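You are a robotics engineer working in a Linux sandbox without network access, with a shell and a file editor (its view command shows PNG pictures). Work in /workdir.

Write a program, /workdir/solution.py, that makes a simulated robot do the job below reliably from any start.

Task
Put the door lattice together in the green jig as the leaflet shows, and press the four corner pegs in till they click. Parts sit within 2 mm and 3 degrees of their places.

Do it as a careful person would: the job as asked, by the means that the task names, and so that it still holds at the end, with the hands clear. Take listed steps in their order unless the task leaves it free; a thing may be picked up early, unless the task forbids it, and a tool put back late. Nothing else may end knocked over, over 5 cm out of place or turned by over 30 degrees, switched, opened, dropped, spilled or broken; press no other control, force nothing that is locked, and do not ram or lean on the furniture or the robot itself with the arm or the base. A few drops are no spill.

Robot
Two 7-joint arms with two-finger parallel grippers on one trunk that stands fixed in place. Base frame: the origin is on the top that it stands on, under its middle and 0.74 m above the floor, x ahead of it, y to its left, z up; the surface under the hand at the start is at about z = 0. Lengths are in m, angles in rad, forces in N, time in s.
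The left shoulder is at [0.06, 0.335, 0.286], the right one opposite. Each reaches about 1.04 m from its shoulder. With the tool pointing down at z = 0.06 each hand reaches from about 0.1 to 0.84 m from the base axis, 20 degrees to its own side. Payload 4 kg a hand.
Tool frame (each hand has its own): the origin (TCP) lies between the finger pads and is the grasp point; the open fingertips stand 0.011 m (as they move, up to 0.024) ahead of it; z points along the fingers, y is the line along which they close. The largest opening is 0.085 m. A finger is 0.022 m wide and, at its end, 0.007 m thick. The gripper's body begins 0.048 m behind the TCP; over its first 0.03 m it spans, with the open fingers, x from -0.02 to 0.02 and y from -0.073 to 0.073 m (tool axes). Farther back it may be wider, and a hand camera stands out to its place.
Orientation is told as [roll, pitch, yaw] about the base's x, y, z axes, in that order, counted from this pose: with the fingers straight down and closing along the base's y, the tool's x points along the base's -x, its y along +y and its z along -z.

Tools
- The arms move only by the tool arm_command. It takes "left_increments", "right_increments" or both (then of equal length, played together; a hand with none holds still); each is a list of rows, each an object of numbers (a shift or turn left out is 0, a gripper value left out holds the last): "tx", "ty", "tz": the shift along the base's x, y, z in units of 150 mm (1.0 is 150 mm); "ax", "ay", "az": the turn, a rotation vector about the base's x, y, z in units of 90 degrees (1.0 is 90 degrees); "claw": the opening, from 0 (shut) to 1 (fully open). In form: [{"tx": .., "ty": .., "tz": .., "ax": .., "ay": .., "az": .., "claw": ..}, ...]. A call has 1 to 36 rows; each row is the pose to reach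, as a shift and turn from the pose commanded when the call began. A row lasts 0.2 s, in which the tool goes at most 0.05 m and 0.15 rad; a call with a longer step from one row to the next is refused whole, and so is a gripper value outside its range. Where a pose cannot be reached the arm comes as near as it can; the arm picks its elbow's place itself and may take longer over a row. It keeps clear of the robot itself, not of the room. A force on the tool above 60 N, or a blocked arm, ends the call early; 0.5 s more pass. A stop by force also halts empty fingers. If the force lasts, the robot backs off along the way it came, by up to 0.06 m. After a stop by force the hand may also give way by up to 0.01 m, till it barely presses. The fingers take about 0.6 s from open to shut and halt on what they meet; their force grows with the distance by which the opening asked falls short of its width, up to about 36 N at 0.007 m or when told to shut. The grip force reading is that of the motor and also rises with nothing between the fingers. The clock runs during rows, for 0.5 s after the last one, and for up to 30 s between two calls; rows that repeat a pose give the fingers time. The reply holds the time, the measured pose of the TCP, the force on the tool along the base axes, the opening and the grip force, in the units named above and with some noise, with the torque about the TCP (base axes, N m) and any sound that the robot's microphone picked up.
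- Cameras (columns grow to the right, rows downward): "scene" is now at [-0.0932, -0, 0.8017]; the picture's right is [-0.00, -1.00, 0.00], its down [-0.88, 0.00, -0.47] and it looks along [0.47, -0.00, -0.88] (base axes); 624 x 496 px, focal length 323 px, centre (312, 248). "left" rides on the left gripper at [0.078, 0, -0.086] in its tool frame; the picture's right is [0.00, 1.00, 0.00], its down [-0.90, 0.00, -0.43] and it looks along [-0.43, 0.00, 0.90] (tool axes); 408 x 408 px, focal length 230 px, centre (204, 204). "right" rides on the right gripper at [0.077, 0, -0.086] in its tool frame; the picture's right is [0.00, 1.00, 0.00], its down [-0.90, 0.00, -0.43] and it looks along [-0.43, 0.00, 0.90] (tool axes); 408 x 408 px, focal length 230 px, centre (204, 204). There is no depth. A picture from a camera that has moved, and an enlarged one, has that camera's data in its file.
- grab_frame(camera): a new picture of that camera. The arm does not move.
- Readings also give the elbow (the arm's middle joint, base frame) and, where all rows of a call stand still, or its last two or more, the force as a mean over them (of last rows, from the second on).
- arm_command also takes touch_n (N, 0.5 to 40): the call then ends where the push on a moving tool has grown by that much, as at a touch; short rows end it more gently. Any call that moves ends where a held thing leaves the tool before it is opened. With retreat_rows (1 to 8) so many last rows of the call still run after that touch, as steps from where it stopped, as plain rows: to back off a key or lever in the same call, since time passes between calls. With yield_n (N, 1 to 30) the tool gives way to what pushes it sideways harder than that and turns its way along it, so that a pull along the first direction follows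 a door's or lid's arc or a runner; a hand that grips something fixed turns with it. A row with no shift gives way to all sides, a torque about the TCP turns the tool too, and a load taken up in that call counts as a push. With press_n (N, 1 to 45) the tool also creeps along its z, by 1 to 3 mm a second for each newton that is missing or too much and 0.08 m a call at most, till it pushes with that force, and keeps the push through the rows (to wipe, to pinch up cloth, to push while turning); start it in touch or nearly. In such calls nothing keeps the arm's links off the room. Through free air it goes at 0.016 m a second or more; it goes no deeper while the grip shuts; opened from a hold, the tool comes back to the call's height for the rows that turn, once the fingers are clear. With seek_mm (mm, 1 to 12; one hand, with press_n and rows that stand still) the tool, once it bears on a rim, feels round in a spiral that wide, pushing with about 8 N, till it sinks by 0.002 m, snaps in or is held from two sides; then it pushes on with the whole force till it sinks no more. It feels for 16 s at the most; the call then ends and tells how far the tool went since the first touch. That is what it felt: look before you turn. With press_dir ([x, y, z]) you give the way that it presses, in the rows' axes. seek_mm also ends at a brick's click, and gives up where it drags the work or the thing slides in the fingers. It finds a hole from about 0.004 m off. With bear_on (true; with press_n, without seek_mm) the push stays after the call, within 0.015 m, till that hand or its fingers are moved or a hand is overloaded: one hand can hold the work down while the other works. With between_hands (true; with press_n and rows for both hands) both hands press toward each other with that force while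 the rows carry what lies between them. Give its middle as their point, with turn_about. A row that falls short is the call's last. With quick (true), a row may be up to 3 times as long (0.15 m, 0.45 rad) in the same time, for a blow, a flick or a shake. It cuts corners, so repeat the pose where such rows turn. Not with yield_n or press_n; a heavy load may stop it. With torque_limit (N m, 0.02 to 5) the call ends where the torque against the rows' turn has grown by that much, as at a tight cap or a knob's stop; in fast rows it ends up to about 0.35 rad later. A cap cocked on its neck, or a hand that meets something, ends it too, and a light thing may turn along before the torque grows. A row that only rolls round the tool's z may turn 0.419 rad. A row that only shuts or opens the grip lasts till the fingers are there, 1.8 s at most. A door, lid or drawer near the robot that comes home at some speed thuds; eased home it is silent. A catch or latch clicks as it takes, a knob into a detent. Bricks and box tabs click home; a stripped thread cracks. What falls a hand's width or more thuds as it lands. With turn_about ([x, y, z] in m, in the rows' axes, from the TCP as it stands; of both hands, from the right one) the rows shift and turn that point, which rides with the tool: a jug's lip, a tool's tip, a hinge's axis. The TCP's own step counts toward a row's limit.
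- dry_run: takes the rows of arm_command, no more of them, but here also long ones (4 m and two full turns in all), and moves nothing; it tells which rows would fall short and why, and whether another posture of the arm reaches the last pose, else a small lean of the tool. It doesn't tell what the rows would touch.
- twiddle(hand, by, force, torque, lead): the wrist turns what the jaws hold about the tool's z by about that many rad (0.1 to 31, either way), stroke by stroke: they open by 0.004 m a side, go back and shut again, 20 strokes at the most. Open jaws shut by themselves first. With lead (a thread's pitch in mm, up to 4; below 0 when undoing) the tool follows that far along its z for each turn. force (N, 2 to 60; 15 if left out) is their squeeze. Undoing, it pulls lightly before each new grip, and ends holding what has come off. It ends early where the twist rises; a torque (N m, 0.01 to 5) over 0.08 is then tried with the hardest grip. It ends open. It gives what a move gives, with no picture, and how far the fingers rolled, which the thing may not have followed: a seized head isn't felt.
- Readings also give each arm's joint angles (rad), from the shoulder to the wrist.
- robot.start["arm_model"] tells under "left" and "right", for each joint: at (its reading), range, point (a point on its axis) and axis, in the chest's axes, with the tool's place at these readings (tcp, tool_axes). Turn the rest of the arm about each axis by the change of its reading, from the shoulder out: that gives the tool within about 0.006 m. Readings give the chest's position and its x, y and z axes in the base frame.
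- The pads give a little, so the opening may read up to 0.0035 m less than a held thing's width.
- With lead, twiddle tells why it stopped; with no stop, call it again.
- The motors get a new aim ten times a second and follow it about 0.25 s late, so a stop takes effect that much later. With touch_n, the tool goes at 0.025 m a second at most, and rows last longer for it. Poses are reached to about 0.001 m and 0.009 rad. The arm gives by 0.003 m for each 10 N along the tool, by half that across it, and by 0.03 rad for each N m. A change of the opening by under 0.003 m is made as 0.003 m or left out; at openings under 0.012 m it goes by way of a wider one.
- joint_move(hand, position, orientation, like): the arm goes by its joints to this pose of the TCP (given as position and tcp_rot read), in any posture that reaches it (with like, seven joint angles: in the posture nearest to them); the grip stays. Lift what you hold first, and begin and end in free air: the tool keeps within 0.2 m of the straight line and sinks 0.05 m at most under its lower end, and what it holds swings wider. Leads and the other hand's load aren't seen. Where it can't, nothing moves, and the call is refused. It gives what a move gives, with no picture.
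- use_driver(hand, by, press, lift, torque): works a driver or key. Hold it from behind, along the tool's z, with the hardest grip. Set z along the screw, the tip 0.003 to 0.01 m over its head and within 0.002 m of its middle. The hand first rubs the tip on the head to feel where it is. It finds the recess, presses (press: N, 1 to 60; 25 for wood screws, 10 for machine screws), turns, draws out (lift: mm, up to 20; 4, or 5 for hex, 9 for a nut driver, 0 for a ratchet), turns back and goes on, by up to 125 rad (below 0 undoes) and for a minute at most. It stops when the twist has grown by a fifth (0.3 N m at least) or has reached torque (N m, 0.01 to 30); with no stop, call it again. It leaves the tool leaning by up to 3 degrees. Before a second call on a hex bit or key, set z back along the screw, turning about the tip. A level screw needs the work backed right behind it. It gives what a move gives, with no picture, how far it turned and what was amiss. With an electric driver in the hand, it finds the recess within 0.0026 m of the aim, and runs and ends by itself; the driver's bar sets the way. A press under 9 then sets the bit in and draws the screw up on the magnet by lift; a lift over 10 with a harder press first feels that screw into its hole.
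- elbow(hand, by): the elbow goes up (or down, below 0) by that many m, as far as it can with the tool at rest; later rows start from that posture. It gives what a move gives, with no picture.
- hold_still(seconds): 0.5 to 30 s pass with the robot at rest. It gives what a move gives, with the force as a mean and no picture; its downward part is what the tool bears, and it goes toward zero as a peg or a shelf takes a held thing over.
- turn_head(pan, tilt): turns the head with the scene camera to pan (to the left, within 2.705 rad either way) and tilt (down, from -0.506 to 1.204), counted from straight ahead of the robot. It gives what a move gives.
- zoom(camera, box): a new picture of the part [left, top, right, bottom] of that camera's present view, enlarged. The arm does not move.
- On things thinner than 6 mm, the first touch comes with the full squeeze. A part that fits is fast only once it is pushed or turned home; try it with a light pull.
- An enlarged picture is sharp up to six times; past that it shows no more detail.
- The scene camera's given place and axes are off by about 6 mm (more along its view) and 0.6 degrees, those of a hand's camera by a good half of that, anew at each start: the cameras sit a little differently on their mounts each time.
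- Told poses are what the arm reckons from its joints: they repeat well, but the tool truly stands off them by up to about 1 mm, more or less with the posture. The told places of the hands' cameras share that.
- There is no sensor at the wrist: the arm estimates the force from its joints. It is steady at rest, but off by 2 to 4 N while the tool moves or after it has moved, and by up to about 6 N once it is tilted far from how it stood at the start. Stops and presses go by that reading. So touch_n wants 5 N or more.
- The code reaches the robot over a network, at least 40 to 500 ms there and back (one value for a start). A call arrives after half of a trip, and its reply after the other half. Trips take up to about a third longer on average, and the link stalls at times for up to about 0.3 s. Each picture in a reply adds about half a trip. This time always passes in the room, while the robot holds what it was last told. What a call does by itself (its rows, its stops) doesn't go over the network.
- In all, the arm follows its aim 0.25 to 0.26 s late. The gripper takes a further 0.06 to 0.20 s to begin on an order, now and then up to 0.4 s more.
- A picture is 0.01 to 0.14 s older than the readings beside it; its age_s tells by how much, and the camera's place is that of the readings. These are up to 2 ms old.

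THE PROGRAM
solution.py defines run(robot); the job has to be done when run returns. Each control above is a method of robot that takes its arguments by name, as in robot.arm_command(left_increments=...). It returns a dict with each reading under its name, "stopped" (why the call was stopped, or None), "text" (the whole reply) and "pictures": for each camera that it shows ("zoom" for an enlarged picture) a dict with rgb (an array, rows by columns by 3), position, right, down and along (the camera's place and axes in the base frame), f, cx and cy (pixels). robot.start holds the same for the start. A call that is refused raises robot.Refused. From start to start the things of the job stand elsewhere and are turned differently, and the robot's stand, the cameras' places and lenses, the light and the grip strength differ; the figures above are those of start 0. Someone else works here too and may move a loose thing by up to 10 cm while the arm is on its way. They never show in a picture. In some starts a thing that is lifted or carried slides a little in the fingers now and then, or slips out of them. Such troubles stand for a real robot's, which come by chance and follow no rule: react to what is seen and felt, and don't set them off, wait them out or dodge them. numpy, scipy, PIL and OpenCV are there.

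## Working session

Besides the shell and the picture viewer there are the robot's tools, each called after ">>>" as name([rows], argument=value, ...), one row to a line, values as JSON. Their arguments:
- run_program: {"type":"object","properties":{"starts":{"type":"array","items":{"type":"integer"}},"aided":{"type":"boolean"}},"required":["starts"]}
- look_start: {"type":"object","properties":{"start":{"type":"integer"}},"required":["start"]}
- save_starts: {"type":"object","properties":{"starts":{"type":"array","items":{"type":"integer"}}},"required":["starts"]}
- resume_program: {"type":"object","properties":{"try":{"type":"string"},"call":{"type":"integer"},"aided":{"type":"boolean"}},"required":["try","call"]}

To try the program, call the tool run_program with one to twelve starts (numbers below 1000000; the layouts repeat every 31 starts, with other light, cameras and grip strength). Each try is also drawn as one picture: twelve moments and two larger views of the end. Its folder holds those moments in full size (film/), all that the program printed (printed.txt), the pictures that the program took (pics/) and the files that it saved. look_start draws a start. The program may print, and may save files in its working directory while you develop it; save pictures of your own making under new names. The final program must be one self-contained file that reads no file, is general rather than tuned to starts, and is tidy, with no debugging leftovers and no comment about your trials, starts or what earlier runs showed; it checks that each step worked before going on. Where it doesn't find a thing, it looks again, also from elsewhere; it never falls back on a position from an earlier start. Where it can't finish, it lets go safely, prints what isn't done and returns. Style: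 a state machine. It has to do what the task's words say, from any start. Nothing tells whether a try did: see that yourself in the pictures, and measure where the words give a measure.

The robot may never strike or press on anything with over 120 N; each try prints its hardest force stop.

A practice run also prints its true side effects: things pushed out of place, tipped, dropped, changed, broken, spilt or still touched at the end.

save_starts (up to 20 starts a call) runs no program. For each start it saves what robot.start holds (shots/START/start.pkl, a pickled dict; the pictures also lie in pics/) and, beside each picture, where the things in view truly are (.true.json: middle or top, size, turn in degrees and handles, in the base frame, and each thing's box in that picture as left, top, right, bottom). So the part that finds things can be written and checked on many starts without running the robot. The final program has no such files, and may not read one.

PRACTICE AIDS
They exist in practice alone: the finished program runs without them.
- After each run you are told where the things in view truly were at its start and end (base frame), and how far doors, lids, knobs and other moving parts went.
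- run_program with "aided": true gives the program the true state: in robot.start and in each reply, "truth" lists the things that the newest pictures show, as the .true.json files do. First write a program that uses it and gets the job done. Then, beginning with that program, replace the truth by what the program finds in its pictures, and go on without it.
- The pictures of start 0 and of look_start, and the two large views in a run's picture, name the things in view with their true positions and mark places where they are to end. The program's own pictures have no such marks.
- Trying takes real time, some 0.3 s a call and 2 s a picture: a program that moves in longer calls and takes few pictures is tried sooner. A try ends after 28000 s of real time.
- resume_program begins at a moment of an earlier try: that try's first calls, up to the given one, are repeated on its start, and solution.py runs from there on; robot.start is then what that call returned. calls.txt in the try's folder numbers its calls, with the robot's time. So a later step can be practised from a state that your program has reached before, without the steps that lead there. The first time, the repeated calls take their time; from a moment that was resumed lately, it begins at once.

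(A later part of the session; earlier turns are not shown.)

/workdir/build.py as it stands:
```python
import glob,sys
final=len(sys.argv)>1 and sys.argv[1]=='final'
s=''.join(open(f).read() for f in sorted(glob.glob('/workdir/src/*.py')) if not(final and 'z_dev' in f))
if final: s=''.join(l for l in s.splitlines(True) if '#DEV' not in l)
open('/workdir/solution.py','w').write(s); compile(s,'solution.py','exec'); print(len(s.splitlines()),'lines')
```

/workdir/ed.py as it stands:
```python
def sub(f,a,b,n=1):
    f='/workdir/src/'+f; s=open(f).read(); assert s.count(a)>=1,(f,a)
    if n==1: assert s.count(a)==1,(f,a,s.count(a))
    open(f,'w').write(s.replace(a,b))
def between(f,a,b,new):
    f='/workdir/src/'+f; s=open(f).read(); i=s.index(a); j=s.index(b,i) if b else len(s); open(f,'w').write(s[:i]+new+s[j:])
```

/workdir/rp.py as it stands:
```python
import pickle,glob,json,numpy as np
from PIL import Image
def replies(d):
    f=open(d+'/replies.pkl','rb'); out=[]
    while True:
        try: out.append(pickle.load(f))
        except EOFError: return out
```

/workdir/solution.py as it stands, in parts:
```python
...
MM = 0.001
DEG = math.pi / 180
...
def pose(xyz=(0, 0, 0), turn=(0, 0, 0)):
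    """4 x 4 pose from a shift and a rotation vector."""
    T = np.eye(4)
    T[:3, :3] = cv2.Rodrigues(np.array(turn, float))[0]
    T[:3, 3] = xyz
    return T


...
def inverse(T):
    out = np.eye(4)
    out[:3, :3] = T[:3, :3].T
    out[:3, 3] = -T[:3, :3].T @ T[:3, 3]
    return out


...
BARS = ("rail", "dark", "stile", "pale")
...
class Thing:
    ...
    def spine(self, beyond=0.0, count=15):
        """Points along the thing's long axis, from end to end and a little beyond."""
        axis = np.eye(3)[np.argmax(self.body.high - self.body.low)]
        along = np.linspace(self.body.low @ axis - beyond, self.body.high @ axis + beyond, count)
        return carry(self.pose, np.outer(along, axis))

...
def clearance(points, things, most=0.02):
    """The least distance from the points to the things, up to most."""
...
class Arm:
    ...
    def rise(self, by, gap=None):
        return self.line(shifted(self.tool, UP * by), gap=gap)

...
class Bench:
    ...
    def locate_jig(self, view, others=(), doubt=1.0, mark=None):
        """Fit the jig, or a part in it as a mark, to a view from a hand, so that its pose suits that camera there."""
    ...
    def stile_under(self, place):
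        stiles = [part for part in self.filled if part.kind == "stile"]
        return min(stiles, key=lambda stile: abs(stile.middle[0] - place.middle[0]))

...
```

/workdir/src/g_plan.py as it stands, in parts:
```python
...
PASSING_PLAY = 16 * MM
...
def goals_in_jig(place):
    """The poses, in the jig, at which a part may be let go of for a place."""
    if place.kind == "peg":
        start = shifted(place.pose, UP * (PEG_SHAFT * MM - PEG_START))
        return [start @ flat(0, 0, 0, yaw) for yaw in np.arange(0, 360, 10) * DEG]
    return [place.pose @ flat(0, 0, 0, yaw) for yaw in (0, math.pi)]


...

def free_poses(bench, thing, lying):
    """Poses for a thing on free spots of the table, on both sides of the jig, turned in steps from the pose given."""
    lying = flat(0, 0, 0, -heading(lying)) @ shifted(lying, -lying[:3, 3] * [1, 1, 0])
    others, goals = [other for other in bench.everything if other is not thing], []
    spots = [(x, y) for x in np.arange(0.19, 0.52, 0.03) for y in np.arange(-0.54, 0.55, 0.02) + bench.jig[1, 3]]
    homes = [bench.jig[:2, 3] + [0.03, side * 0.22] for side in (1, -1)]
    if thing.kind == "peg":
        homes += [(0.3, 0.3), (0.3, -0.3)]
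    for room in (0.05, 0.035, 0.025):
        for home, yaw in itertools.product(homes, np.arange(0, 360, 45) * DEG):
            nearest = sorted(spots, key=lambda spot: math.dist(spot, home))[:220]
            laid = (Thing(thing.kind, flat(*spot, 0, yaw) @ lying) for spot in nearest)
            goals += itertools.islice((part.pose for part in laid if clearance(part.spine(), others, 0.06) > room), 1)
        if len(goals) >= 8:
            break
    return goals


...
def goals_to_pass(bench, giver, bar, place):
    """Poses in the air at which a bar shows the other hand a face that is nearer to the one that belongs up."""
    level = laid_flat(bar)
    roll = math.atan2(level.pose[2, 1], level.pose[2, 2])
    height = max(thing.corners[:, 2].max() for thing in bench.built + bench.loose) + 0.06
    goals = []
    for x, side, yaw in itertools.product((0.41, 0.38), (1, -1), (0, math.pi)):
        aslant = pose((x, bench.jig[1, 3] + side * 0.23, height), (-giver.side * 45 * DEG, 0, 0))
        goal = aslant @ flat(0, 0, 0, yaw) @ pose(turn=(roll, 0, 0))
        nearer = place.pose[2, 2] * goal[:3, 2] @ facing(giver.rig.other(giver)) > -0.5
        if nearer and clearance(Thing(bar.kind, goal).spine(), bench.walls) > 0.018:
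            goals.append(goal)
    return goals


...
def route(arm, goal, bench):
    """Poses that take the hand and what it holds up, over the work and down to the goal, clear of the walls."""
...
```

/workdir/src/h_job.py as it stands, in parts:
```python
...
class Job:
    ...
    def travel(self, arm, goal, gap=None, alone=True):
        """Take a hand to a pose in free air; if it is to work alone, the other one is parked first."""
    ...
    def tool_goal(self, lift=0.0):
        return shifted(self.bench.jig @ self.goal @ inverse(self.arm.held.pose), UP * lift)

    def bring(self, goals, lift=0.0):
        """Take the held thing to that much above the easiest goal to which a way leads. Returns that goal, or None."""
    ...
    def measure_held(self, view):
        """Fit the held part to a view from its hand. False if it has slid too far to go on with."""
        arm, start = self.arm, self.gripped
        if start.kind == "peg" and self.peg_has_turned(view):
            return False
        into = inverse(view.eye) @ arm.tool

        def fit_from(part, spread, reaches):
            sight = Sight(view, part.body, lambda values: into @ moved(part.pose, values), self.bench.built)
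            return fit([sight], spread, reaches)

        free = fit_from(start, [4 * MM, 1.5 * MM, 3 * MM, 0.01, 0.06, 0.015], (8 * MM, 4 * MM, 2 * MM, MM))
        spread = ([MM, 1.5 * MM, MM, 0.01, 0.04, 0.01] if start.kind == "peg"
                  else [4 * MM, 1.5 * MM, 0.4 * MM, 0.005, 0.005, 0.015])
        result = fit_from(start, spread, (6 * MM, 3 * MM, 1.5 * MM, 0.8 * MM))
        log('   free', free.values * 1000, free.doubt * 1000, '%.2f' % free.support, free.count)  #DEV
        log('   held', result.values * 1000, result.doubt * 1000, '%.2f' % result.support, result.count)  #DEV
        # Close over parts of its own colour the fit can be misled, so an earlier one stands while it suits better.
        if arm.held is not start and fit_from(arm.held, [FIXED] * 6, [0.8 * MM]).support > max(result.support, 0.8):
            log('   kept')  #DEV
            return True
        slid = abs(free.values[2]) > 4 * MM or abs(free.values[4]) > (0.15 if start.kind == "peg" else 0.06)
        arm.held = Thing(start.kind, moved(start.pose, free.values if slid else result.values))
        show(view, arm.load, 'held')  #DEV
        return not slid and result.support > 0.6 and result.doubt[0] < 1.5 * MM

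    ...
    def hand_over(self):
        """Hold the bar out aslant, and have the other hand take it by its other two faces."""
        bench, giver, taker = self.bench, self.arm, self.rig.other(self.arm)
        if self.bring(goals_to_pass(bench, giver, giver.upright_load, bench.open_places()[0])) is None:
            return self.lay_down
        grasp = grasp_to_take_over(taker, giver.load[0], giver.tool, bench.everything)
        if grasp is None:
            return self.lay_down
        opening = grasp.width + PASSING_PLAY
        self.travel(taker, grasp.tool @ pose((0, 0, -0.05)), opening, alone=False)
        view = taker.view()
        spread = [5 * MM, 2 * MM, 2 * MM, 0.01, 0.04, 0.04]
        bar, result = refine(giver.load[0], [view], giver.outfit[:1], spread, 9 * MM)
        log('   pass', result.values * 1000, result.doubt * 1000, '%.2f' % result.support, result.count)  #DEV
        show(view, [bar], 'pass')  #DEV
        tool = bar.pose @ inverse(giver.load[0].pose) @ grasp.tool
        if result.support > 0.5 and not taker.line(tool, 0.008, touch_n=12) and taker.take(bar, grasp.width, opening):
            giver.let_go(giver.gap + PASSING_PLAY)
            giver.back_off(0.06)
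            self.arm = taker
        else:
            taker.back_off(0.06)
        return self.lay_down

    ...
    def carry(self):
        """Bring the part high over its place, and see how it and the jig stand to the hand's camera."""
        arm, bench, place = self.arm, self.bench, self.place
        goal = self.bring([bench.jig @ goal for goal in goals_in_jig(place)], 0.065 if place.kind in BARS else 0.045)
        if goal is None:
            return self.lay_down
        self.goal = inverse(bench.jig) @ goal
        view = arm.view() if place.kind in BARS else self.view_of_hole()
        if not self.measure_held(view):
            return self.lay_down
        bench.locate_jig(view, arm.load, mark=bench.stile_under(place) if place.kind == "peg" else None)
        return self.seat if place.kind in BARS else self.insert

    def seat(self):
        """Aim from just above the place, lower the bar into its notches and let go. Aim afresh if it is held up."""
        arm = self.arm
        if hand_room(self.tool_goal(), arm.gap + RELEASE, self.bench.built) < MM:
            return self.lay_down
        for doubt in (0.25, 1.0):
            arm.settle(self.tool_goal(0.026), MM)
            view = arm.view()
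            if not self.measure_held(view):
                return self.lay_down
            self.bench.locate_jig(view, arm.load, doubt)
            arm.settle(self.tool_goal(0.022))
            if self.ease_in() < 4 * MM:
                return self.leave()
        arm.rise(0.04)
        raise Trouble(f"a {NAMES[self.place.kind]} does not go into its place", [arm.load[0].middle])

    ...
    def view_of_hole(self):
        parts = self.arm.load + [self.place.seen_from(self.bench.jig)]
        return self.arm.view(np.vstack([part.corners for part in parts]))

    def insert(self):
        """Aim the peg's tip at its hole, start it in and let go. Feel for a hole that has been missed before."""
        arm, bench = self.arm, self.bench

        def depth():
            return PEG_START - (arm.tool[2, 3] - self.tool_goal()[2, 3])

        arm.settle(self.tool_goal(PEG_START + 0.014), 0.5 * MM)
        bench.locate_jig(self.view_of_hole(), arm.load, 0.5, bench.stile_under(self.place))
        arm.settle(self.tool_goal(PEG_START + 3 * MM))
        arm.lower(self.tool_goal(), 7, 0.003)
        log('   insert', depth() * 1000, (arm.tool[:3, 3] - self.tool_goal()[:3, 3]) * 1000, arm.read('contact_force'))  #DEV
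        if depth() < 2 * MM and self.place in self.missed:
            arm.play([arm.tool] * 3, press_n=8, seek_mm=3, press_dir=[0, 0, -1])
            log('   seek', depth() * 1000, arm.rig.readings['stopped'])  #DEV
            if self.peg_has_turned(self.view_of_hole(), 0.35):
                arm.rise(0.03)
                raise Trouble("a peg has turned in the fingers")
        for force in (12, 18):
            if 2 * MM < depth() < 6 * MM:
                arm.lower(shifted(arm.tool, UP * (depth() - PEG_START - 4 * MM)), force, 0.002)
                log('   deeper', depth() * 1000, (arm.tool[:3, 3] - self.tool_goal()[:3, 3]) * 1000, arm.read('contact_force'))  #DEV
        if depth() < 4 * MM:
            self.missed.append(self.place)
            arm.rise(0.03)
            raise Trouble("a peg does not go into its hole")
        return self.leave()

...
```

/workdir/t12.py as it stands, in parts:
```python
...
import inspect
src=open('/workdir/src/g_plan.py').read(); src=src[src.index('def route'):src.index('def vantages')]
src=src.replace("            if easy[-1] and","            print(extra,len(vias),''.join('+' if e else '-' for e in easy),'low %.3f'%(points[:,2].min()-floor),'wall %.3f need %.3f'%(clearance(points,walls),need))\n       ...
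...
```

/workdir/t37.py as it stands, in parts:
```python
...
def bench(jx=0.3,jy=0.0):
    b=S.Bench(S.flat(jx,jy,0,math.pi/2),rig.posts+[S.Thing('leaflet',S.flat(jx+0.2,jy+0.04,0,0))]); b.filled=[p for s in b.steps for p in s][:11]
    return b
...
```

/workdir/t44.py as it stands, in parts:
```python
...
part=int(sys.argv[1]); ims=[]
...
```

View /workdir/pics/a.png

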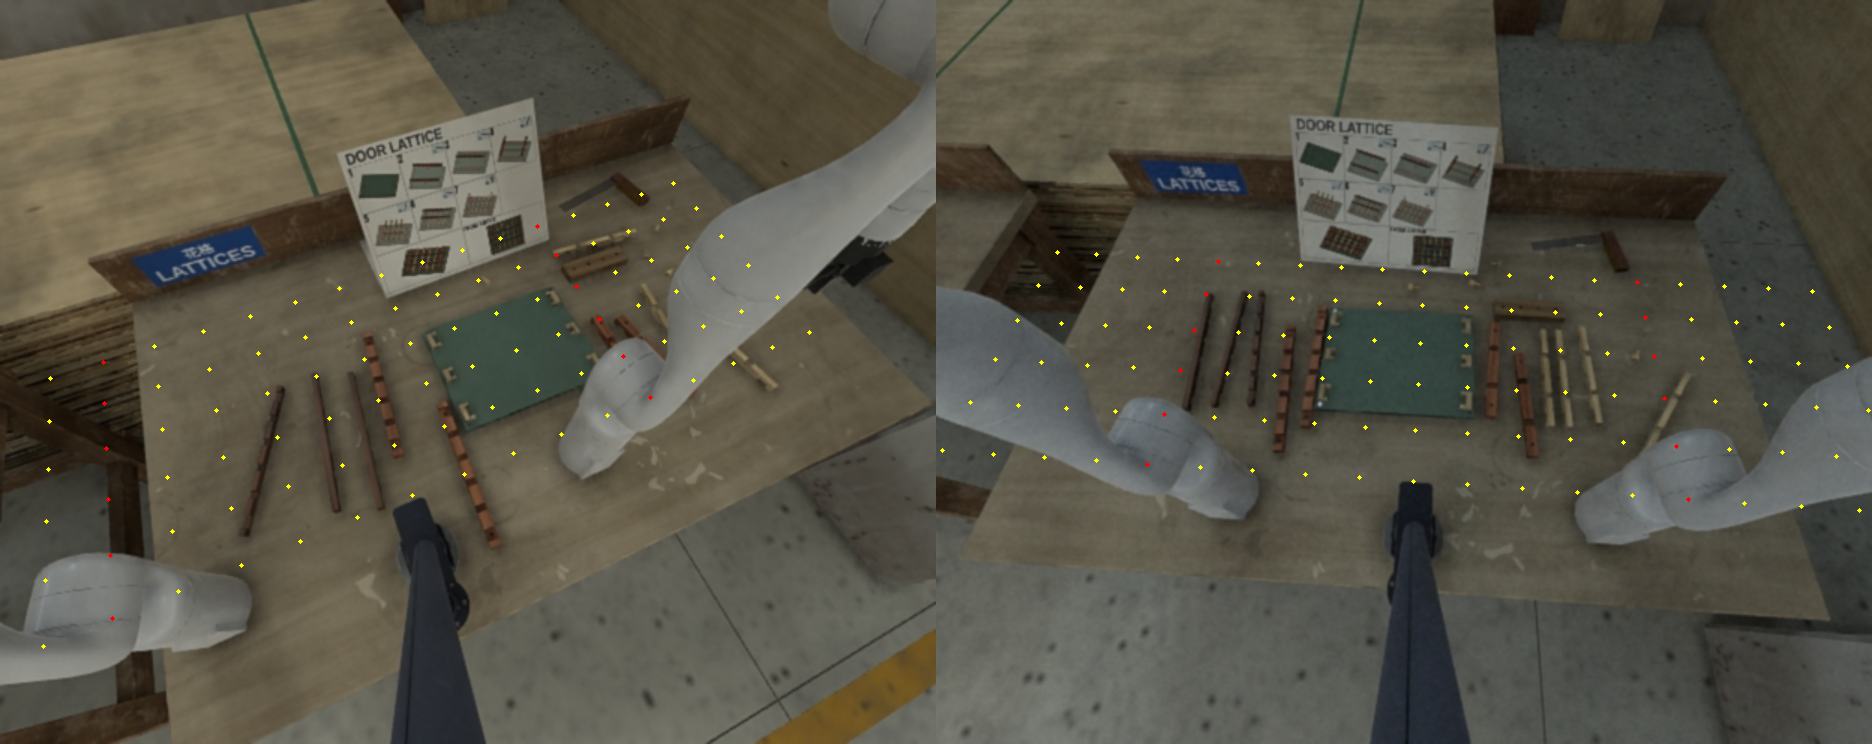

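```bash
cd /workdir && cat > e1.py <<'E'
from ed import sub, between
sub('g_plan.py','''def free_poses(bench, thing, lying):''','''def in_plain_sight(points):
    """Whether points of the table lie clear of the two wedges that the parked arms hide from the head."""
    x, y = points[:, 0], np.abs(points[:, 1])
    return np.all((y < 0.33) | (x > 0.1 + 0.35 * y))


def free_poses(bench, thing, lying):''')
sub('g_plan.py','''            goals += itertools.islice((part.pose for part in laid if clearance(part.spine(), others, 0.06) > room), 1)
''','''            seen = (part for part in laid if in_plain_sight(part.corners))
            goals += itertools.islice((part.pose for part in seen if clearance(part.spine(), others, 0.06) > room), 1)
''')
sub('g_plan.py','''    for x, side, yaw in itertools.product((0.41, 0.38), (1, -1), (0, math.pi)):
        aslant = pose((x, bench.jig[1, 3] + side * 0.23, height), (-giver.side * 45 * DEG, 0, 0))
''','''    between_arms = [y for y in bench.jig[1, 3] + [0.23, -0.23] if abs(y) < 0.38]
    for x, y, yaw in itertools.product((0.41, 0.38), between_arms, (0, math.pi)):
        aslant = pose((x, y, height), (-giver.side * 45 * DEG, 0, 0))
''')
sub('h_job.py','''        if grasp is None:
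            return self.lay_down
        opening = grasp.width + PASSING_PLAY
        self.travel(taker, grasp.tool @ pose((0, 0, -0.05)), opening, alone=False)
''','''        if grasp is None or not route(taker, ready := grasp.tool @ pose((0, 0, -0.05)), bench):
            giver.mishaps.append(giver.tool)
            return self.lay_down
        opening = grasp.width + PASSING_PLAY
        self.travel(taker, ready, opening, alone=False)
''')
between('h_job.py','''        arm, bench, place = self.arm, self.bench, self.place
        goal = self.bring([bench.jig @ goal''','''    def seat(self):''','''        arm, bench, place = self.arm, self.bench, self.place
        is_bar = place.kind in BARS
        for _ in range(1 if is_bar else 2):
            arm.held = self.gripped
            goal = self.bring([bench.jig @ goal for goal in goals_in_jig(place)], 0.065 if is_bar else 0.045)
            if goal is None:
                break
            self.goal, tool = inverse(bench.jig) @ goal, goal @ inverse(arm.held.pose)
            view = arm.view() if is_bar else self.view_of_hole()
            if self.measure_held(view):
                bench.locate_jig(view, arm.load, mark=None if is_bar else bench.stile_under(place))
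                return self.seat if is_bar else self.insert
            if not is_bar:
                # What lies behind a peg's tip can mislead, so the next look is from another side.
                arm.mishaps.append(tool)
        return self.lay_down

''')
sub('h_job.py','''([MM, 1.5 * MM, MM, 0.01, 0.04, 0.01] if''','''([MM, 1.5 * MM, MM, 0.01, 0.012, 0.01] if''')
sub('h_job.py','''            self.missed.append(self.place)
            arm.rise(0.03)
''','''            self.missed.append(self.place)
            arm.mishaps.append(self.tool_goal())
            arm.rise(0.03)
''')
E
python3 e1.py && python3 build.py && python3 replay.py runs/032_start27 1000 340 /workdir/solution.py | tail -3; grep -A4 "turned" /tmp/rp/log.txt; python3 t44.py 2>&1 | tail -35 | cut -c1-150
```

```text
2382 lines
diverged at 319 arm_command zoom
replayed 319 cpu 200
   turned (array([-0.  ,  0.01, -0.  ]), np.float64(0.8888888888888888))
   free [  1.24  -0.64   0.33  -2.6  -67.67 -12.56] [0.46 0.07 0.61 9.68 8.91 7.19] 0.93 54
   held [ 1.45 -0.63  0.41 -1.92 -5.22 -4.4 ] [0.37 0.07 0.49 9.49 6.41 6.55] 0.94 52
   jig [-1.93 -1.24 -0.04 -0.26 -0.21  0.61] [0.22 0.14 0.49 1.8  1.96 0.96] 0.96 137
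STATE insert t 664 tries 2
Traceback (most recent call last):
  File "/workdir/t44.py", line 9, in <module>
    part=int(sys.argv[1]); ims=[]
             ~~~~~~~~^^^
IndexError: list index out of range
```

>>> run_program(starts=[27,58,89,57], aided=true)

```text
start 27: the program ran to its end; ended at 1047 s after 460 calls; force stops 0; side effects: none; picture: runs/033_start27/film.png
truly, at the start (base frame, m): 
truly, at the end (base frame, m): long frame rail middle [0.212, -0.3, 0.021], turned 90.0 degrees; long frame rail middle [0.388, -0.3, 0.021], turned -90.0 degrees; long lattice bar middle [0.3, -0.3, 0.021], turned -90.0 degrees; long lattice bar middle [0.344, -0.301, 0.021], turned -90.0 degrees; long lattice bar middle [0.256, -0.3, 0.021], turned 90.0 degrees; short frame stile middle [0.3, -0.183, 0.021], turned 0.0 degrees; short frame stile middle [0.3, -0.418, 0.021], turned 0.0 degrees; short lattice bar middle [0.3, -0.276, 0.021], turned 0.0 degrees; short lattice bar middle [0.3, -0.228, 0.021], turned 180.0 degrees; short lattice bar middle [0.3, -0.372, 0.021], turned 180.0 degrees; short lattice bar middle [0.3, -0.324, 0.021], turned 0.0 degrees; corner peg middle [0.212, -0.183, 0.028], turned 39.0 degrees; corner peg middle [0.212, -0.418, 0.028], turned 27.0 degrees; corner peg middle [0.388, -0.182, 0.028], turned -50.0 degrees; peg block middle [0.44, -0.58, 0.011], turned -90.0 degrees
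The lattice is together and its pegs are home.

start 58: the program ran to its end; ended at 1332 s after 478 calls; force stops 0; side effects: none; picture: runs/033_start58/film.png
truly, at the start (base frame, m): 
truly, at the end (base frame, m): 
Setback: a corner peg slipped out of the fingers
The lattice is together and its pegs are home.

start 89: the program ran to its end; ended at 1279 s after 536 calls; force stops 0; side effects: none; picture: runs/033_start89/film.png
truly, at the start (base frame, m): 
truly, at the end (base frame, m): long frame rail middle [0.212, -0.3, 0.021], turned 90.0 degrees; long frame rail middle [0.388, -0.3, 0.021], turned -90.0 degrees; long lattice bar middle [0.3, -0.3, 0.021], turned -90.0 degrees; long lattice bar middle [0.344, -0.3, 0.021], turned -90.0 degrees; long lattice bar middle [0.256, -0.3, 0.021], turned 90.0 degrees; short frame stile middle [0.3, -0.418, 0.021], turned 0.0 degrees; short frame stile middle [0.3, -0.182, 0.021], turned 0.0 degrees; short lattice bar middle [0.3, -0.276, 0.021], turned 0.0 degrees; short lattice bar middle [0.3, -0.228, 0.021], turned 180.0 degrees; short lattice bar middle [0.3, -0.372, 0.021], turned 180.0 degrees; short lattice bar middle [0.3, -0.324, 0.021], turned 0.0 degrees; corner peg middle [0.388, -0.419, 0.027], turned 80.0 degrees; corner peg middle [0.212, -0.418, 0.027], turned 47.0 degrees; corner peg middle [0.212, -0.182, 0.028], turned 27.0 degrees; corner peg middle [0.388, -0.182, 0.028], turned 24.0 degrees; peg block middle [0.44, -0.58, 0.011], turned -90.0 degrees
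Setback: the left hand did not get to its pose (out of reach)
The lattice is together and its pegs are home.

start 57: the program ran to its end; ended at 1009 s after 460 calls; force stops 0; side effects: none; picture: runs/033_start57/film.png
truly, at the start (base frame, m): 
truly, at the end (base frame, m): long frame rail middle [0.262, -0.15, 0.021], turned -90.0 degrees; long frame rail middle [0.438, -0.15, 0.021], turned -90.0 degrees; long lattice bar middle [0.35, -0.15, 0.021], turned 90.0 degrees; long lattice bar middle [0.394, -0.15, 0.021], turned 90.0 degrees; long lattice bar middle [0.306, -0.15, 0.021], turned -90.0 degrees; short frame stile middle [0.35, -0.032, 0.021], turned 0.0 degrees; short frame stile middle [0.35, -0.268, 0.021], turned 0.0 degrees; short lattice bar middle [0.35, -0.222, 0.021], turned 0.0 degrees; short lattice bar middle [0.35, -0.126, 0.021], turned 0.0 degrees; short lattice bar middle [0.35, -0.078, 0.021], turned 0.0 degrees; short lattice bar middle [0.35, -0.174, 0.021], turned 0.0 degrees; corner peg middle [0.262, -0.268, 0.028], turned 2.0 degrees; corner peg middle [0.438, -0.269, 0.028], turned 69.0 degrees; corner peg middle [0.438, -0.033, 0.028], turned 109.0 degrees; corner peg middle [0.262, -0.032, 0.028], turned 33.0 degrees
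Setback: a peg does not go into its hole
The lattice is together and its pegs are home.
```

```bash
cd /workdir && python3 t34.py runs/033_start27 runs/033_start58 2>&1 | tail -40 | cut -c1-200; grep -B14 -A6 "TROUBLE" runs/033_start57/log.txt | cut -c1-200; grep -B8 -A8 "TROUBLE" runs/033_start89/log.txt | cut -c1-260
```

```text
runs/033_start27 3 views | bars: aside max 0.8, proud max 0.7 | pegs aside [0.1 0.1 0.3 0.2] proud [0.1 0.2 0.6 0.3]
runs/033_start58 3 views | bars: aside max 1.1, proud max 0.3 | pegs aside [0.  0.1 0.5 0.1] proud [ 0.2 -0.   0.  -0.8]
   down -0.05080909987905877 0.6164439918516297 [-0.4, 1.2, 3.7]
   grip 14.0 25.1 [-0.2, 1.0, 4.0]
STATE carry t 658 tries 1
   travel right [ 443.66 -251.82   98.19] [69.73 67.71  0.58] 22 miss 0.8 None
   pic 323 zoom
   turned (array([0.01, 0.  , 0.  ]), np.float64(0.9629629629629629))
   free [ 1.    0.19 -0.36  1.71  1.59 11.21] [0.61 0.08 0.84 9.63 9.78 7.42] 0.94 53
   held [ 0.72  0.17  0.02  2.97 -2.16  8.14] [0.39 0.07 0.54 9.45 6.61 6.51] 0.96 54
   jig [ 1.44  1.8  -0.08 -0.13 -0.01  2.14] [0.75 0.61 0.63 1.97 1.97 6.36] 0.98 51
STATE insert t 664 tries 1
   pic 326 zoom
   jig [ 0.14  0.26  0.03 -0.06 -0.06 -1.39] [0.26 0.22 0.32 0.99 0.99 2.11] 0.90 52
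   call 330 arm_command | stopped in row 3 (right hand): the force on the tool changed by as much as was asked; the commanded pose now lies on the row's line, as far along as the tool got | ["right jo
   insert -1.0736802894188782 [0.51 0.18 9.07] [1.8, 0.7, 1.8]
TROUBLE a peg does not go into its hole 
STATE recover t 674 tries 2
STATE lay_down t 674 tries 2
   travel right [380.23  60.85  58.12] [135.72 -22.16  -0.02] 28 miss 0.5 None
   call 333 arm_command | stopped in row 8 (right hand): the force on the tool changed by as much as was asked; the commanded pose now lies on the row's line, as far along as the tool got | ["right jo
   laid 4.775016397471705 [0.1, 0.4, 4.4]
STATE choose t 697 tries 2
STATE take t 1000 tries 2
   travel left [ 479.97 -389.93   57.75] [-43.9 -26.    0. ] 49 miss 1.2 None
   pic 431 zoom
   pre [  0.29   0.06   0.    -0.    -0.   -14.51] [0.1  0.04 0.   0.   0.   4.69] 1.00 88
   down -0.34589283711293495 0.5758421752692278 [-0.1, 0.1, 2.4]
   grip 14.0 38.8 [0.0, 0.0, 2.5]
STATE carry t 1020 tries 2
   travel left [ 224.43 -402.48   99.04] [49.28 64.04 -0.71] 34 miss 239.3 None
TROUBLE the left hand did not get to its pose (out of reach) 
STATE recover t 1022 tries 3
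STATE lay_down t 1026 tries 3
   travel left [309.79 223.94  57.6 ] [ 89.64 -25.95   0.11] 26 miss 1.1 None
   call 440 arm_command | stopped in row 8 (left hand): the force on the tool changed by as much as was asked; the commanded pose now lies on the row's line, as far along as the tool got | ["left joints allow a turn about the tool's z of: [3.491, -5.236]", "st
   laid 3.6000004772462972 [0.5, 0.1, 0.2]
STATE choose t 1048 tries 3
   saved 442
   errand left pegS(310,240,7 q1.00) carry [-118.  -88.   30.] cost 0.34 open 26 [ 90.  -22.5  -0. ] [-5.08  0.   24.46]
```

```bash
cd /workdir && for r in 27 58 89 57; do echo == $r; grep -h "turned\|   held\|insert " runs/033_start$r/log.txt | grep -A2 turned | cut -c1-120; done
```

```text
== 27
   turned (array([0.  , 0.02, 0.  ]), np.float64(0.9230769230769231))
   held [  1.01  -0.35  -0.92   0.33 -12.52   0.58] [0.35 0.08 0.52 9.3  7.07 6.99] 0.92 52
STATE insert t 616 tries 1
--
   turned (array([-0.  ,  0.01, -0.  ]), np.float64(0.9622641509433962))
   held [ 1.15 -0.82  0.96 -1.56 -3.2  -3.46] [0.35 0.06 0.46 9.45 7.71 6.55] 0.96 52
STATE insert t 785 tries 2
--
   turned (array([0.02, 0.02, 0.  ]), np.float64(1.0))
   held [ -0.31   0.75   0.3    6.12 -12.55  13.98] [0.35 0.08 0.52 9.53 7.27 7.52] 1.00 54
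STATE insert t 924 tries 2
--
   turned (array([ 0.01, -0.01,  0.  ]), np.float64(1.0))
   held [-0.04 -0.54  0.84 -7.96 -3.4   4.55] [0.35 0.09 0.53 8.17 9.3  9.42] 1.00 55
STATE insert t 1004 tries 2
== 58
   turned (array([-0.01,  0.  ,  0.  ]), np.float64(1.0))
   held [  1.06  -0.3   -0.11  -5.03  -3.3  -11.85] [0.38 0.07 0.51 9.43 6.11 6.8 ] 1.00 52
STATE insert t 766 tries 2
--
   turned (array([ 0.,  0., -0.]), np.float64(0.9361702127659575))
   held [ 0.42  0.69  0.33  0.3  -0.64  0.38] [ 0.65  0.2   0.79  9.96 11.81  9.89] 0.24 54
   turned (array([0.01, 0.  , 0.  ]), np.float64(0.9803921568627451))
   held [ 2.99  0.2   2.19 -0.1  -1.39 -0.55] [ 0.61  0.17  0.8   9.8  11.37  9.2 ] 0.43 54
   turned (array([-0.01,  0.  , -0.  ]), np.float64(0.9090909090909091))
   held [ 0.79  0.24 -0.69 -1.93 -4.49 -4.62] [0.32 0.06 0.45 9.36 6.21 6.11] 0.95 55
STATE insert t 955 tries 2
--
   turned (array([-0., -0., -0.]), np.float64(0.9818181818181818))
   held [ 1.15 -0.06  0.11 -0.72 -0.79 -1.79] [0.31 0.06 0.44 9.34 5.73 6.17] 0.98 55
STATE insert t 1120 tries 2
--
   turned (array([ 0.,  0., -0.]), np.float64(1.0))
   held [ 0.96 -0.15  0.41  0.99 -4.    2.73] [0.33 0.07 0.47 9.37 6.07 6.25] 1.00 55
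STATE insert t 1256 tries 2
== 89
   turned (array([-0.  ,  0.01,  0.  ]), np.float64(0.9811320754716981))
   held [  2.08   0.11  -0.62  -1.43 -10.25  -3.12] [0.33 0.06 0.45 9.33 5.81 6.12] 1.00 53
STATE insert t 689 tries 2
--
   turned (array([0.01, 0.01, 0.  ]), np.float64(1.0))
   held [  2.67   0.63  -0.13   1.76 -10.1    4.58] [0.32 0.06 0.45 9.33 5.94 6.04] 1.00 55
STATE insert t 868 tries 2
--
   turned (array([0.  , 0.01, 0.  ]), np.float64(1.0))
   held [ 1.88  0.71 -0.12  0.06 -8.5   0.16] [0.35 0.07 0.5  9.4  6.31 6.35] 1.00 55
STATE insert t 1072 tries 4
--
   turned (array([0., 0., 0.]), np.float64(0.9038461538461539))
   held [ 1.61 -0.15 -0.1   1.05 -4.8   2.28] [0.35 0.07 0.5  9.32 6.52 7.08] 0.88 52
STATE insert t 1201 tries 2
== 57
   turned (array([0.01, 0.03, 0.  ]), np.float64(0.9636363636363636))
   held [  0.93   0.62   0.28   4.05 -19.5   10.39] [0.37 0.07 0.51 9.42 6.44 6.16] 0.95 55
STATE insert t 616 tries 1
--
   turned (array([0.01, 0.  , 0.  ]), np.float64(0.9629629629629629))
   held [ 0.72  0.17  0.02  2.97 -2.16  8.14] [0.39 0.07 0.54 9.45 6.61 6.51] 0.96 54
STATE insert t 664 tries 1
--
   turned (array([0.01, 0.01, 0.  ]), np.float64(1.0))
   held [ 1.83  0.04 -0.44  3.   -7.98  7.45] [0.3  0.06 0.45 9.32 6.05 6.05] 1.00 56
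STATE insert t 735 tries 3
--
   turned (array([ 0.,  0., -0.]), np.float64(0.9811320754716981))
   held [ 0.6   0.57 -0.63  1.08 -5.54  2.87] [0.39 0.07 0.53 9.41 6.41 6.38] 0.98 54
STATE insert t 806 tries 1
--
   turned (array([-0.01,  0.01,  0.  ]), np.float64(0.9814814814814815))
   held [ 1.51  0.01  0.18 -2.09 -5.75 -5.62] [0.31 0.06 0.47 9.27 5.98 6.15] 1.00 54
STATE insert t 915 tries 2
```

```bash
cd /workdir && grep -B3 -A3 "0.24 54\|0.43 54" runs/033_start58/log.txt | cut -c1-160; python3 - <<'E'
from rp import replies
import numpy as np
np.set_printoptions(precision=2,suppress=True,linewidth=200)
R=replies('/workdir/runs/033_start89')
for i in range(428,441):
    n,kw,rep=R[i]
    if n=='arm_command':
        print(i,len(kw.get('left_increments',[])),np.array(rep['left_position']),np.array(rep['left_tcp_rot']),np.array(rep['left_joint angles']),rep['stopped'],[l for l in rep['text'].split('\n') if not l.startswith(('left_','right_','chest','head','t:'))])
print(np.array(R[0][2]['arm_model']['left']['range']))
E
```

```text
   pic 333 zoom
   turned (array([ 0.,  0., -0.]), np.float64(0.9361702127659575))
   free [   1.3     0.28    1.21    0.28 -185.52    1.02] [ 0.79  0.15  1.2   9.88 15.94 11.22] 0.82 62
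   held [ 0.42  0.69  0.33  0.3  -0.64  0.38] [ 0.65  0.2   0.79  9.96 11.81  9.89] 0.24 54
   travel right [ 398.63 -436.85   98.64] [-60.69  63.99  -0.26] 5 miss 0.6 None
   pic 335 zoom
   turned (array([0.01, 0.  , 0.  ]), np.float64(0.9803921568627451))
   free [   7.65   -0.55   -5.07   -1.25 -279.57   -8.56] [ 0.53  0.08  0.85  9.77 15.15  7.41] 0.74 81
   held [ 2.99  0.2   2.19 -0.1  -1.39 -0.55] [ 0.61  0.17  0.8   9.8  11.37  9.2 ] 0.43 54
STATE lay_down t 880 tries 1
   call 336 arm_command | stopped in row 17 (right hand): the held thing left the tool; the commanded pose is now the measured one | ["right joints allow a turn
TROUBLE a corner peg slipped out of the fingers 
429 36 [ 0.3  -0.15  0.08] [ 0.   -0.42 -0.68] [ 1.09  0.65 -0.2   1.91  1.    0.41  1.68] None ["left joints allow a turn about the tool's z of: [1.571, -5.76]"]
430 13 [ 0.48 -0.39  0.06] [ 0.   -0.45 -0.76] [ 0.97  1.3  -0.54  0.56  0.79  0.96  2.54] None ["left joints allow a turn about the tool's z of: [0.524, -5.934]"]
432 3 [ 0.48 -0.39  0.05] [ 0.   -0.45 -0.78] [ 0.97  1.32 -0.54  0.56  0.79  0.94  2.56] None ["left joints allow a turn about the tool's z of: [0.524, -5.934]"]
433 2 [ 0.48 -0.39  0.05] [ 0.   -0.45 -0.78] [ 0.97  1.31 -0.54  0.57  0.79  0.94  2.55] None ["left joints allow a turn about the tool's z of: [0.524, -5.934]"]
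434 5 [ 0.48 -0.39  0.03] [ 0.   -0.45 -0.79] [ 0.97  1.34 -0.53  0.58  0.8   0.91  2.55] None ["left joints allow a turn about the tool's z of: [0.524, -5.934]"]
435 2 [ 0.48 -0.39  0.03] [ 0.   -0.45 -0.79] [ 0.97  1.34 -0.53  0.58  0.8   0.91  2.55] None ["left joints allow a turn about the tool's z of: [0.524, -5.934]"]
436 34 [ 0.46 -0.39  0.09] [ 0.   -0.35 -0.68] [ 1.11  1.44 -0.56  0.05  0.71  1.35  2.68] None ['left hand out of reach, approached as far as the arm can: row 7 (row 7: joint 4 at its end (1 is at the shoulder); short by 0.006 m and 0.052 rad)', "left joints allow a turn about the tool's z of: [0.349, -5.585]"]
437 13 [ 0.46 -0.39  0.12] [ 0.   -0.36 -0.68] [ 1.11  1.41 -0.56  0.02  0.71  1.39  2.69] None ['left hand out of reach, approached as far as the arm can: row 3 (row 3: joint 4 at its end (1 is at the shoulder); short by 0.019 m and 0.0 rad)', "left joints allow a turn about the tool's z of: [0.349, -5.76]"]
439 26 [0.31 0.22 0.06] [ 0.   -0.45  1.57] [0.85 0.61 0.12 2.19 0.41 0.7  0.47] None ["left joints allow a turn about the tool's z of: [3.665, -5.411]"]
440 8 [0.31 0.22 0.03] [ 0.   -0.45  1.56] [0.86 0.69 0.13 2.2  0.43 0.61 0.43] stopped in row 8 (left hand): the force on the tool changed by as much as was asked; the commanded pose now lies on the row's line, as far along as the tool got ["left joints allow a turn about the tool's z of: [3.491, -5.236]", "stopped in row 8 (left hand): the force on the tool changed by as much as was asked; the commanded pose now lies on the row's line, as far along as the tool got"]
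[[-3.05  3.05]
 [-2.2   2.2 ]
 [-3.05  3.05]
 [ 0.03  2.53]
 [-3.05  3.05]
 [-2.04  2.04]
 [-3.05  3.05]]
```

```bash
cd /workdir && python3 build.py final && grep -n "log(\|show(\|dev_\|#DEV\|pickle\|open(\|truth" solution.py; awk 'length>120' solution.py; cp solution.py old/final_v3.py; wc -l solution.py; diff old/final_v2.py solution.py; ls runs | sed 's/.*start//' | sort -n | uniq | tr '\n' ' '; ls shots | sort -n | tr '\n' ' '
```

```text
2276 lines
339:    r, g, b = np.moveaxis(np.log(np.maximum(rgb, 0) + 4) - np.log(table_colour + 4), -1, 0)
2276 solution.py
586c586
< AREA_LOW, AREA_HIGH, CELL = np.array([-0.06, -0.70]), np.array([0.66, 0.70]), 1.5 * MM
---
> CELL = 1.5 * MM
590,591c590,598
< def in_area(points):
<     return ((points[..., :2] > AREA_LOW) & (points[..., :2] < AREA_HIGH)).all(axis=-1)
---
> def work_area(known):
>     """Two opposite corners of the bench top, which reaches equally far to both sides of the jig, if that is known."""
>     middle, half = next(((thing.middle[1], 0.69) for thing in known if thing.kind == "plate"), (0.0, 0.8))
>     return np.array([[-0.06, middle - half], [0.66, middle + half]])
> 
> 
> def in_area(points, known):
>     low, high = work_area(known)
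>     return ((points[..., :2] > low) & (points[..., :2] < high)).all(axis=-1)
621c628
<         low, high = np.maximum(edge.min(axis=0)[:2], AREA_LOW), np.minimum(edge.max(axis=0)[:2], AREA_HIGH)
---
>         low, high = np.clip([edge.min(axis=0)[:2], edge.max(axis=0)[:2]], *work_area(known))
849c856
<     return [thing for thing in found + find_pegs(mosaic, known + found) if in_area(thing.middle)]
---
>     return [thing for thing in found + find_pegs(mosaic, known + found) if in_area(thing.middle, known)]
899c906
<         mask &= in_area(grid_points)
---
>         mask &= in_area(grid_points, known)
1253,1254c1260,1261
<     def scene_views(self):
<         """Enlarged pictures from the head that cover the table."""
---
>     def scene_views(self, jig):
>         """Enlarged pictures from the head that cover the bench round the jig."""
1257c1264
<             for ys in ((0.22, 0.68), (-0.24, 0.24), (-0.68, -0.22)):
---
>             for ys in np.array([(0.22, 0.68), (-0.24, 0.24), (-0.68, -0.22)]) + jig[1, 3]:
1426c1433
<     """Grasps across a bar, from the face that is up."""
---
>     """Grasps across a bar, from the face that is up. The shallow ones stay above the jig's plate beside it."""
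1428a1436
>     holds = [(tilt * DEG, 6 * MM, min(7 * MM, height - 8 * MM), abs(tilt) / 30) for tilt in (0, 15, -15, 30, -25)]
1434,1436c1442,1444
<                 for tilt in (0, 15, -15, 30, -25):
<                     tool = pinch((-offset, 0, height / 2 - 6 * MM), 0, tilt * DEG, width, min(7 * MM, height - 8 * MM))
<                     yield Grasp(frame @ tool, width, (offset / 0.07) ** 2 + abs(tilt) / 30)
---
>                 for tilt, below_top, room, cost in holds + [(0, 2.5 * MM, 2.2 * MM, 2.0)]:
>                     tool = pinch((-offset, 0, height / 2 - below_top), 0, tilt, width, room)
>                     yield Grasp(frame @ tool, width, (offset / 0.07) ** 2 + cost)
1535a1544,1549
> def in_plain_sight(points):
>     """Whether points of the table lie clear of the two wedges that the parked arms hide from the head."""
>     x, y = points[:, 0], np.abs(points[:, 1])
>     return np.all((y < 0.33) | (x > 0.1 + 0.35 * y))
> 
> 
1540c1554
<     spots = [(x, y) for x in np.arange(0.19, 0.52, 0.03) for y in np.arange(-0.56, 0.57, 0.02)]
---
>     spots = [(x, y) for x in np.arange(0.19, 0.52, 0.03) for y in np.arange(-0.54, 0.55, 0.02) + bench.jig[1, 3]]
1548c1562,1563
<             goals += itertools.islice((part.pose for part in laid if clearance(part.spine(), others, 0.06) > room), 1)
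---
>             seen = (part for part in laid if in_plain_sight(part.corners))
>             goals += itertools.islice((part.pose for part in seen if clearance(part.spine(), others, 0.06) > room), 1)
1581,1582c1596,1598
<     for x, side, yaw in itertools.product((0.41, 0.38), (1, -1), (0, math.pi)):
<         aslant = pose((x, bench.jig[1, 3] + side * 0.23, height), (-giver.side * 45 * DEG, 0, 0))
---
>     between_arms = [y for y in bench.jig[1, 3] + [0.23, -0.23] if abs(y) < 0.38]
>     for x, y, yaw in itertools.product((0.41, 0.38), between_arms, (0, math.pi)):
>         aslant = pose((x, y, height), (-giver.side * 45 * DEG, 0, 0))
1657c1673,1674
<                 for x, y in ((0.2, 0.5), (0.42, 0.45), (0.5, 0.15), (0.2, 0.17), (0.02, 0.55)) for side in (-1, 1)]
---
>                 for x, y in ((0.2, 0.5), (0.2, 0.75), (0.42, 0.45), (0.42, 0.7), (0.5, 0.15), (0.2, 0.17), (0.02, 0.6))
>                 for side in (-1, 1)]
1776c1793
<         spread = ([MM, 1.5 * MM, MM, 0.01, 0.04, 0.01] if start.kind == "peg"
---
>         spread = ([MM, 1.5 * MM, MM, 0.01, 0.012, 0.01] if start.kind == "peg"
1854c1871
<         """Clear the head's view, and find the jig and the leaflet."""
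---
>         """Clear the head's view, turn it to the jig, and find the jig and the leaflet."""
1859c1876,1881
<             self.first_views = self.rig.scene_views()
---
>             glance = [self.rig.view("scene", self.rig.camera)]
>             learn_table_colour(glance)
>             if (jig := find_jig(glance)) is None:
>                 continue
>             self.rig.call("turn_head", pan=math.atan2(jig[1, 3], 0.7), tilt=tilt)
>             self.first_views = self.rig.scene_views(jig)
1871a1894
>             self.park(self.rig.other(arm))
1875,1876c1898,1899
<                 self.park(self.rig.other(arm))
<                 if route(arm, tool, bench):
---
>                 nearer = (shifted(tool, [0, arm.side * by, 0]) for by in (0, 0.08, 0.16))
>                 if (tool := next((T for T in nearer if route(arm, T, bench)), None)) is not None:
1895c1918
<         views = self.rig.scene_views()
---
>         views = self.rig.scene_views(self.bench.jig)
1903,1904c1926,1928
<             self.searches = [(spot, False) for spot in SEARCH_SPOTS]
<             self.searches += [(spot, True) for spot in [self.bench.jig[:3, 3]] + SEARCH_SPOTS]
---
>             spots = [spot for spot in SEARCH_SPOTS if in_area(spot, self.bench.built)]
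>             self.searches = [(spot, False) for spot in spots]
>             self.searches += [(spot, True) for spot in [self.bench.jig[:3, 3]] + spots]
2054c2078,2079
<         if grasp is None:
---
>         if grasp is None or not route(taker, ready := grasp.tool @ pose((0, 0, -0.05)), bench):
>             giver.mishaps.append(giver.tool)
2057c2082
<         self.travel(taker, grasp.tool @ pose((0, 0, -0.05)), opening, alone=False)
---
>         self.travel(taker, ready, opening, alone=False)
2097,2105c2122,2136
<         goal = self.bring([bench.jig @ goal for goal in goals_in_jig(place)], 0.065 if place.kind in BARS else 0.045)
<         if goal is None:
<             return self.lay_down
<         self.goal = inverse(bench.jig) @ goal
<         view = arm.view() if place.kind in BARS else self.view_of_hole()
<         if not self.measure_held(view):
<             return self.lay_down
<         bench.locate_jig(view, arm.load, mark=bench.stile_under(place) if place.kind == "peg" else None)
<         return self.seat if place.kind in BARS else self.insert
---
>         is_bar = place.kind in BARS
>         for _ in range(1 if is_bar else 2):
>             arm.held = self.gripped
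>             goal = self.bring([bench.jig @ goal for goal in goals_in_jig(place)], 0.065 if is_bar else 0.045)
>             if goal is None:
>                 break
>             self.goal, tool = inverse(bench.jig) @ goal, goal @ inverse(arm.held.pose)
>             view = arm.view() if is_bar else self.view_of_hole()
>             if self.measure_held(view):
>                 bench.locate_jig(view, arm.load, mark=None if is_bar else bench.stile_under(place))
>                 return self.seat if is_bar else self.insert
>             if not is_bar:
>                 # What lies behind a peg's tip can mislead, so the next look is from another side.
>                 arm.mishaps.append(tool)
>         return self.lay_down
2161a2193
>             arm.mishaps.append(self.tool_goal())
0 1 2 3 4 5 6 7 8 9 10 11 12 13 14 15 16 17 18 19 20 21 22 23 24 25 26 27 28 29 30 33 34 39 40 41 43 44 46 55 57 58 61 62 63 66 68 73 76 86 89 93 94 96 97 100 103 104 105 107 108 0 1 2 3 4 5 6 7 8 9 10 11 12 13 14 15 24 26 27 28 29 30 55 86 
```

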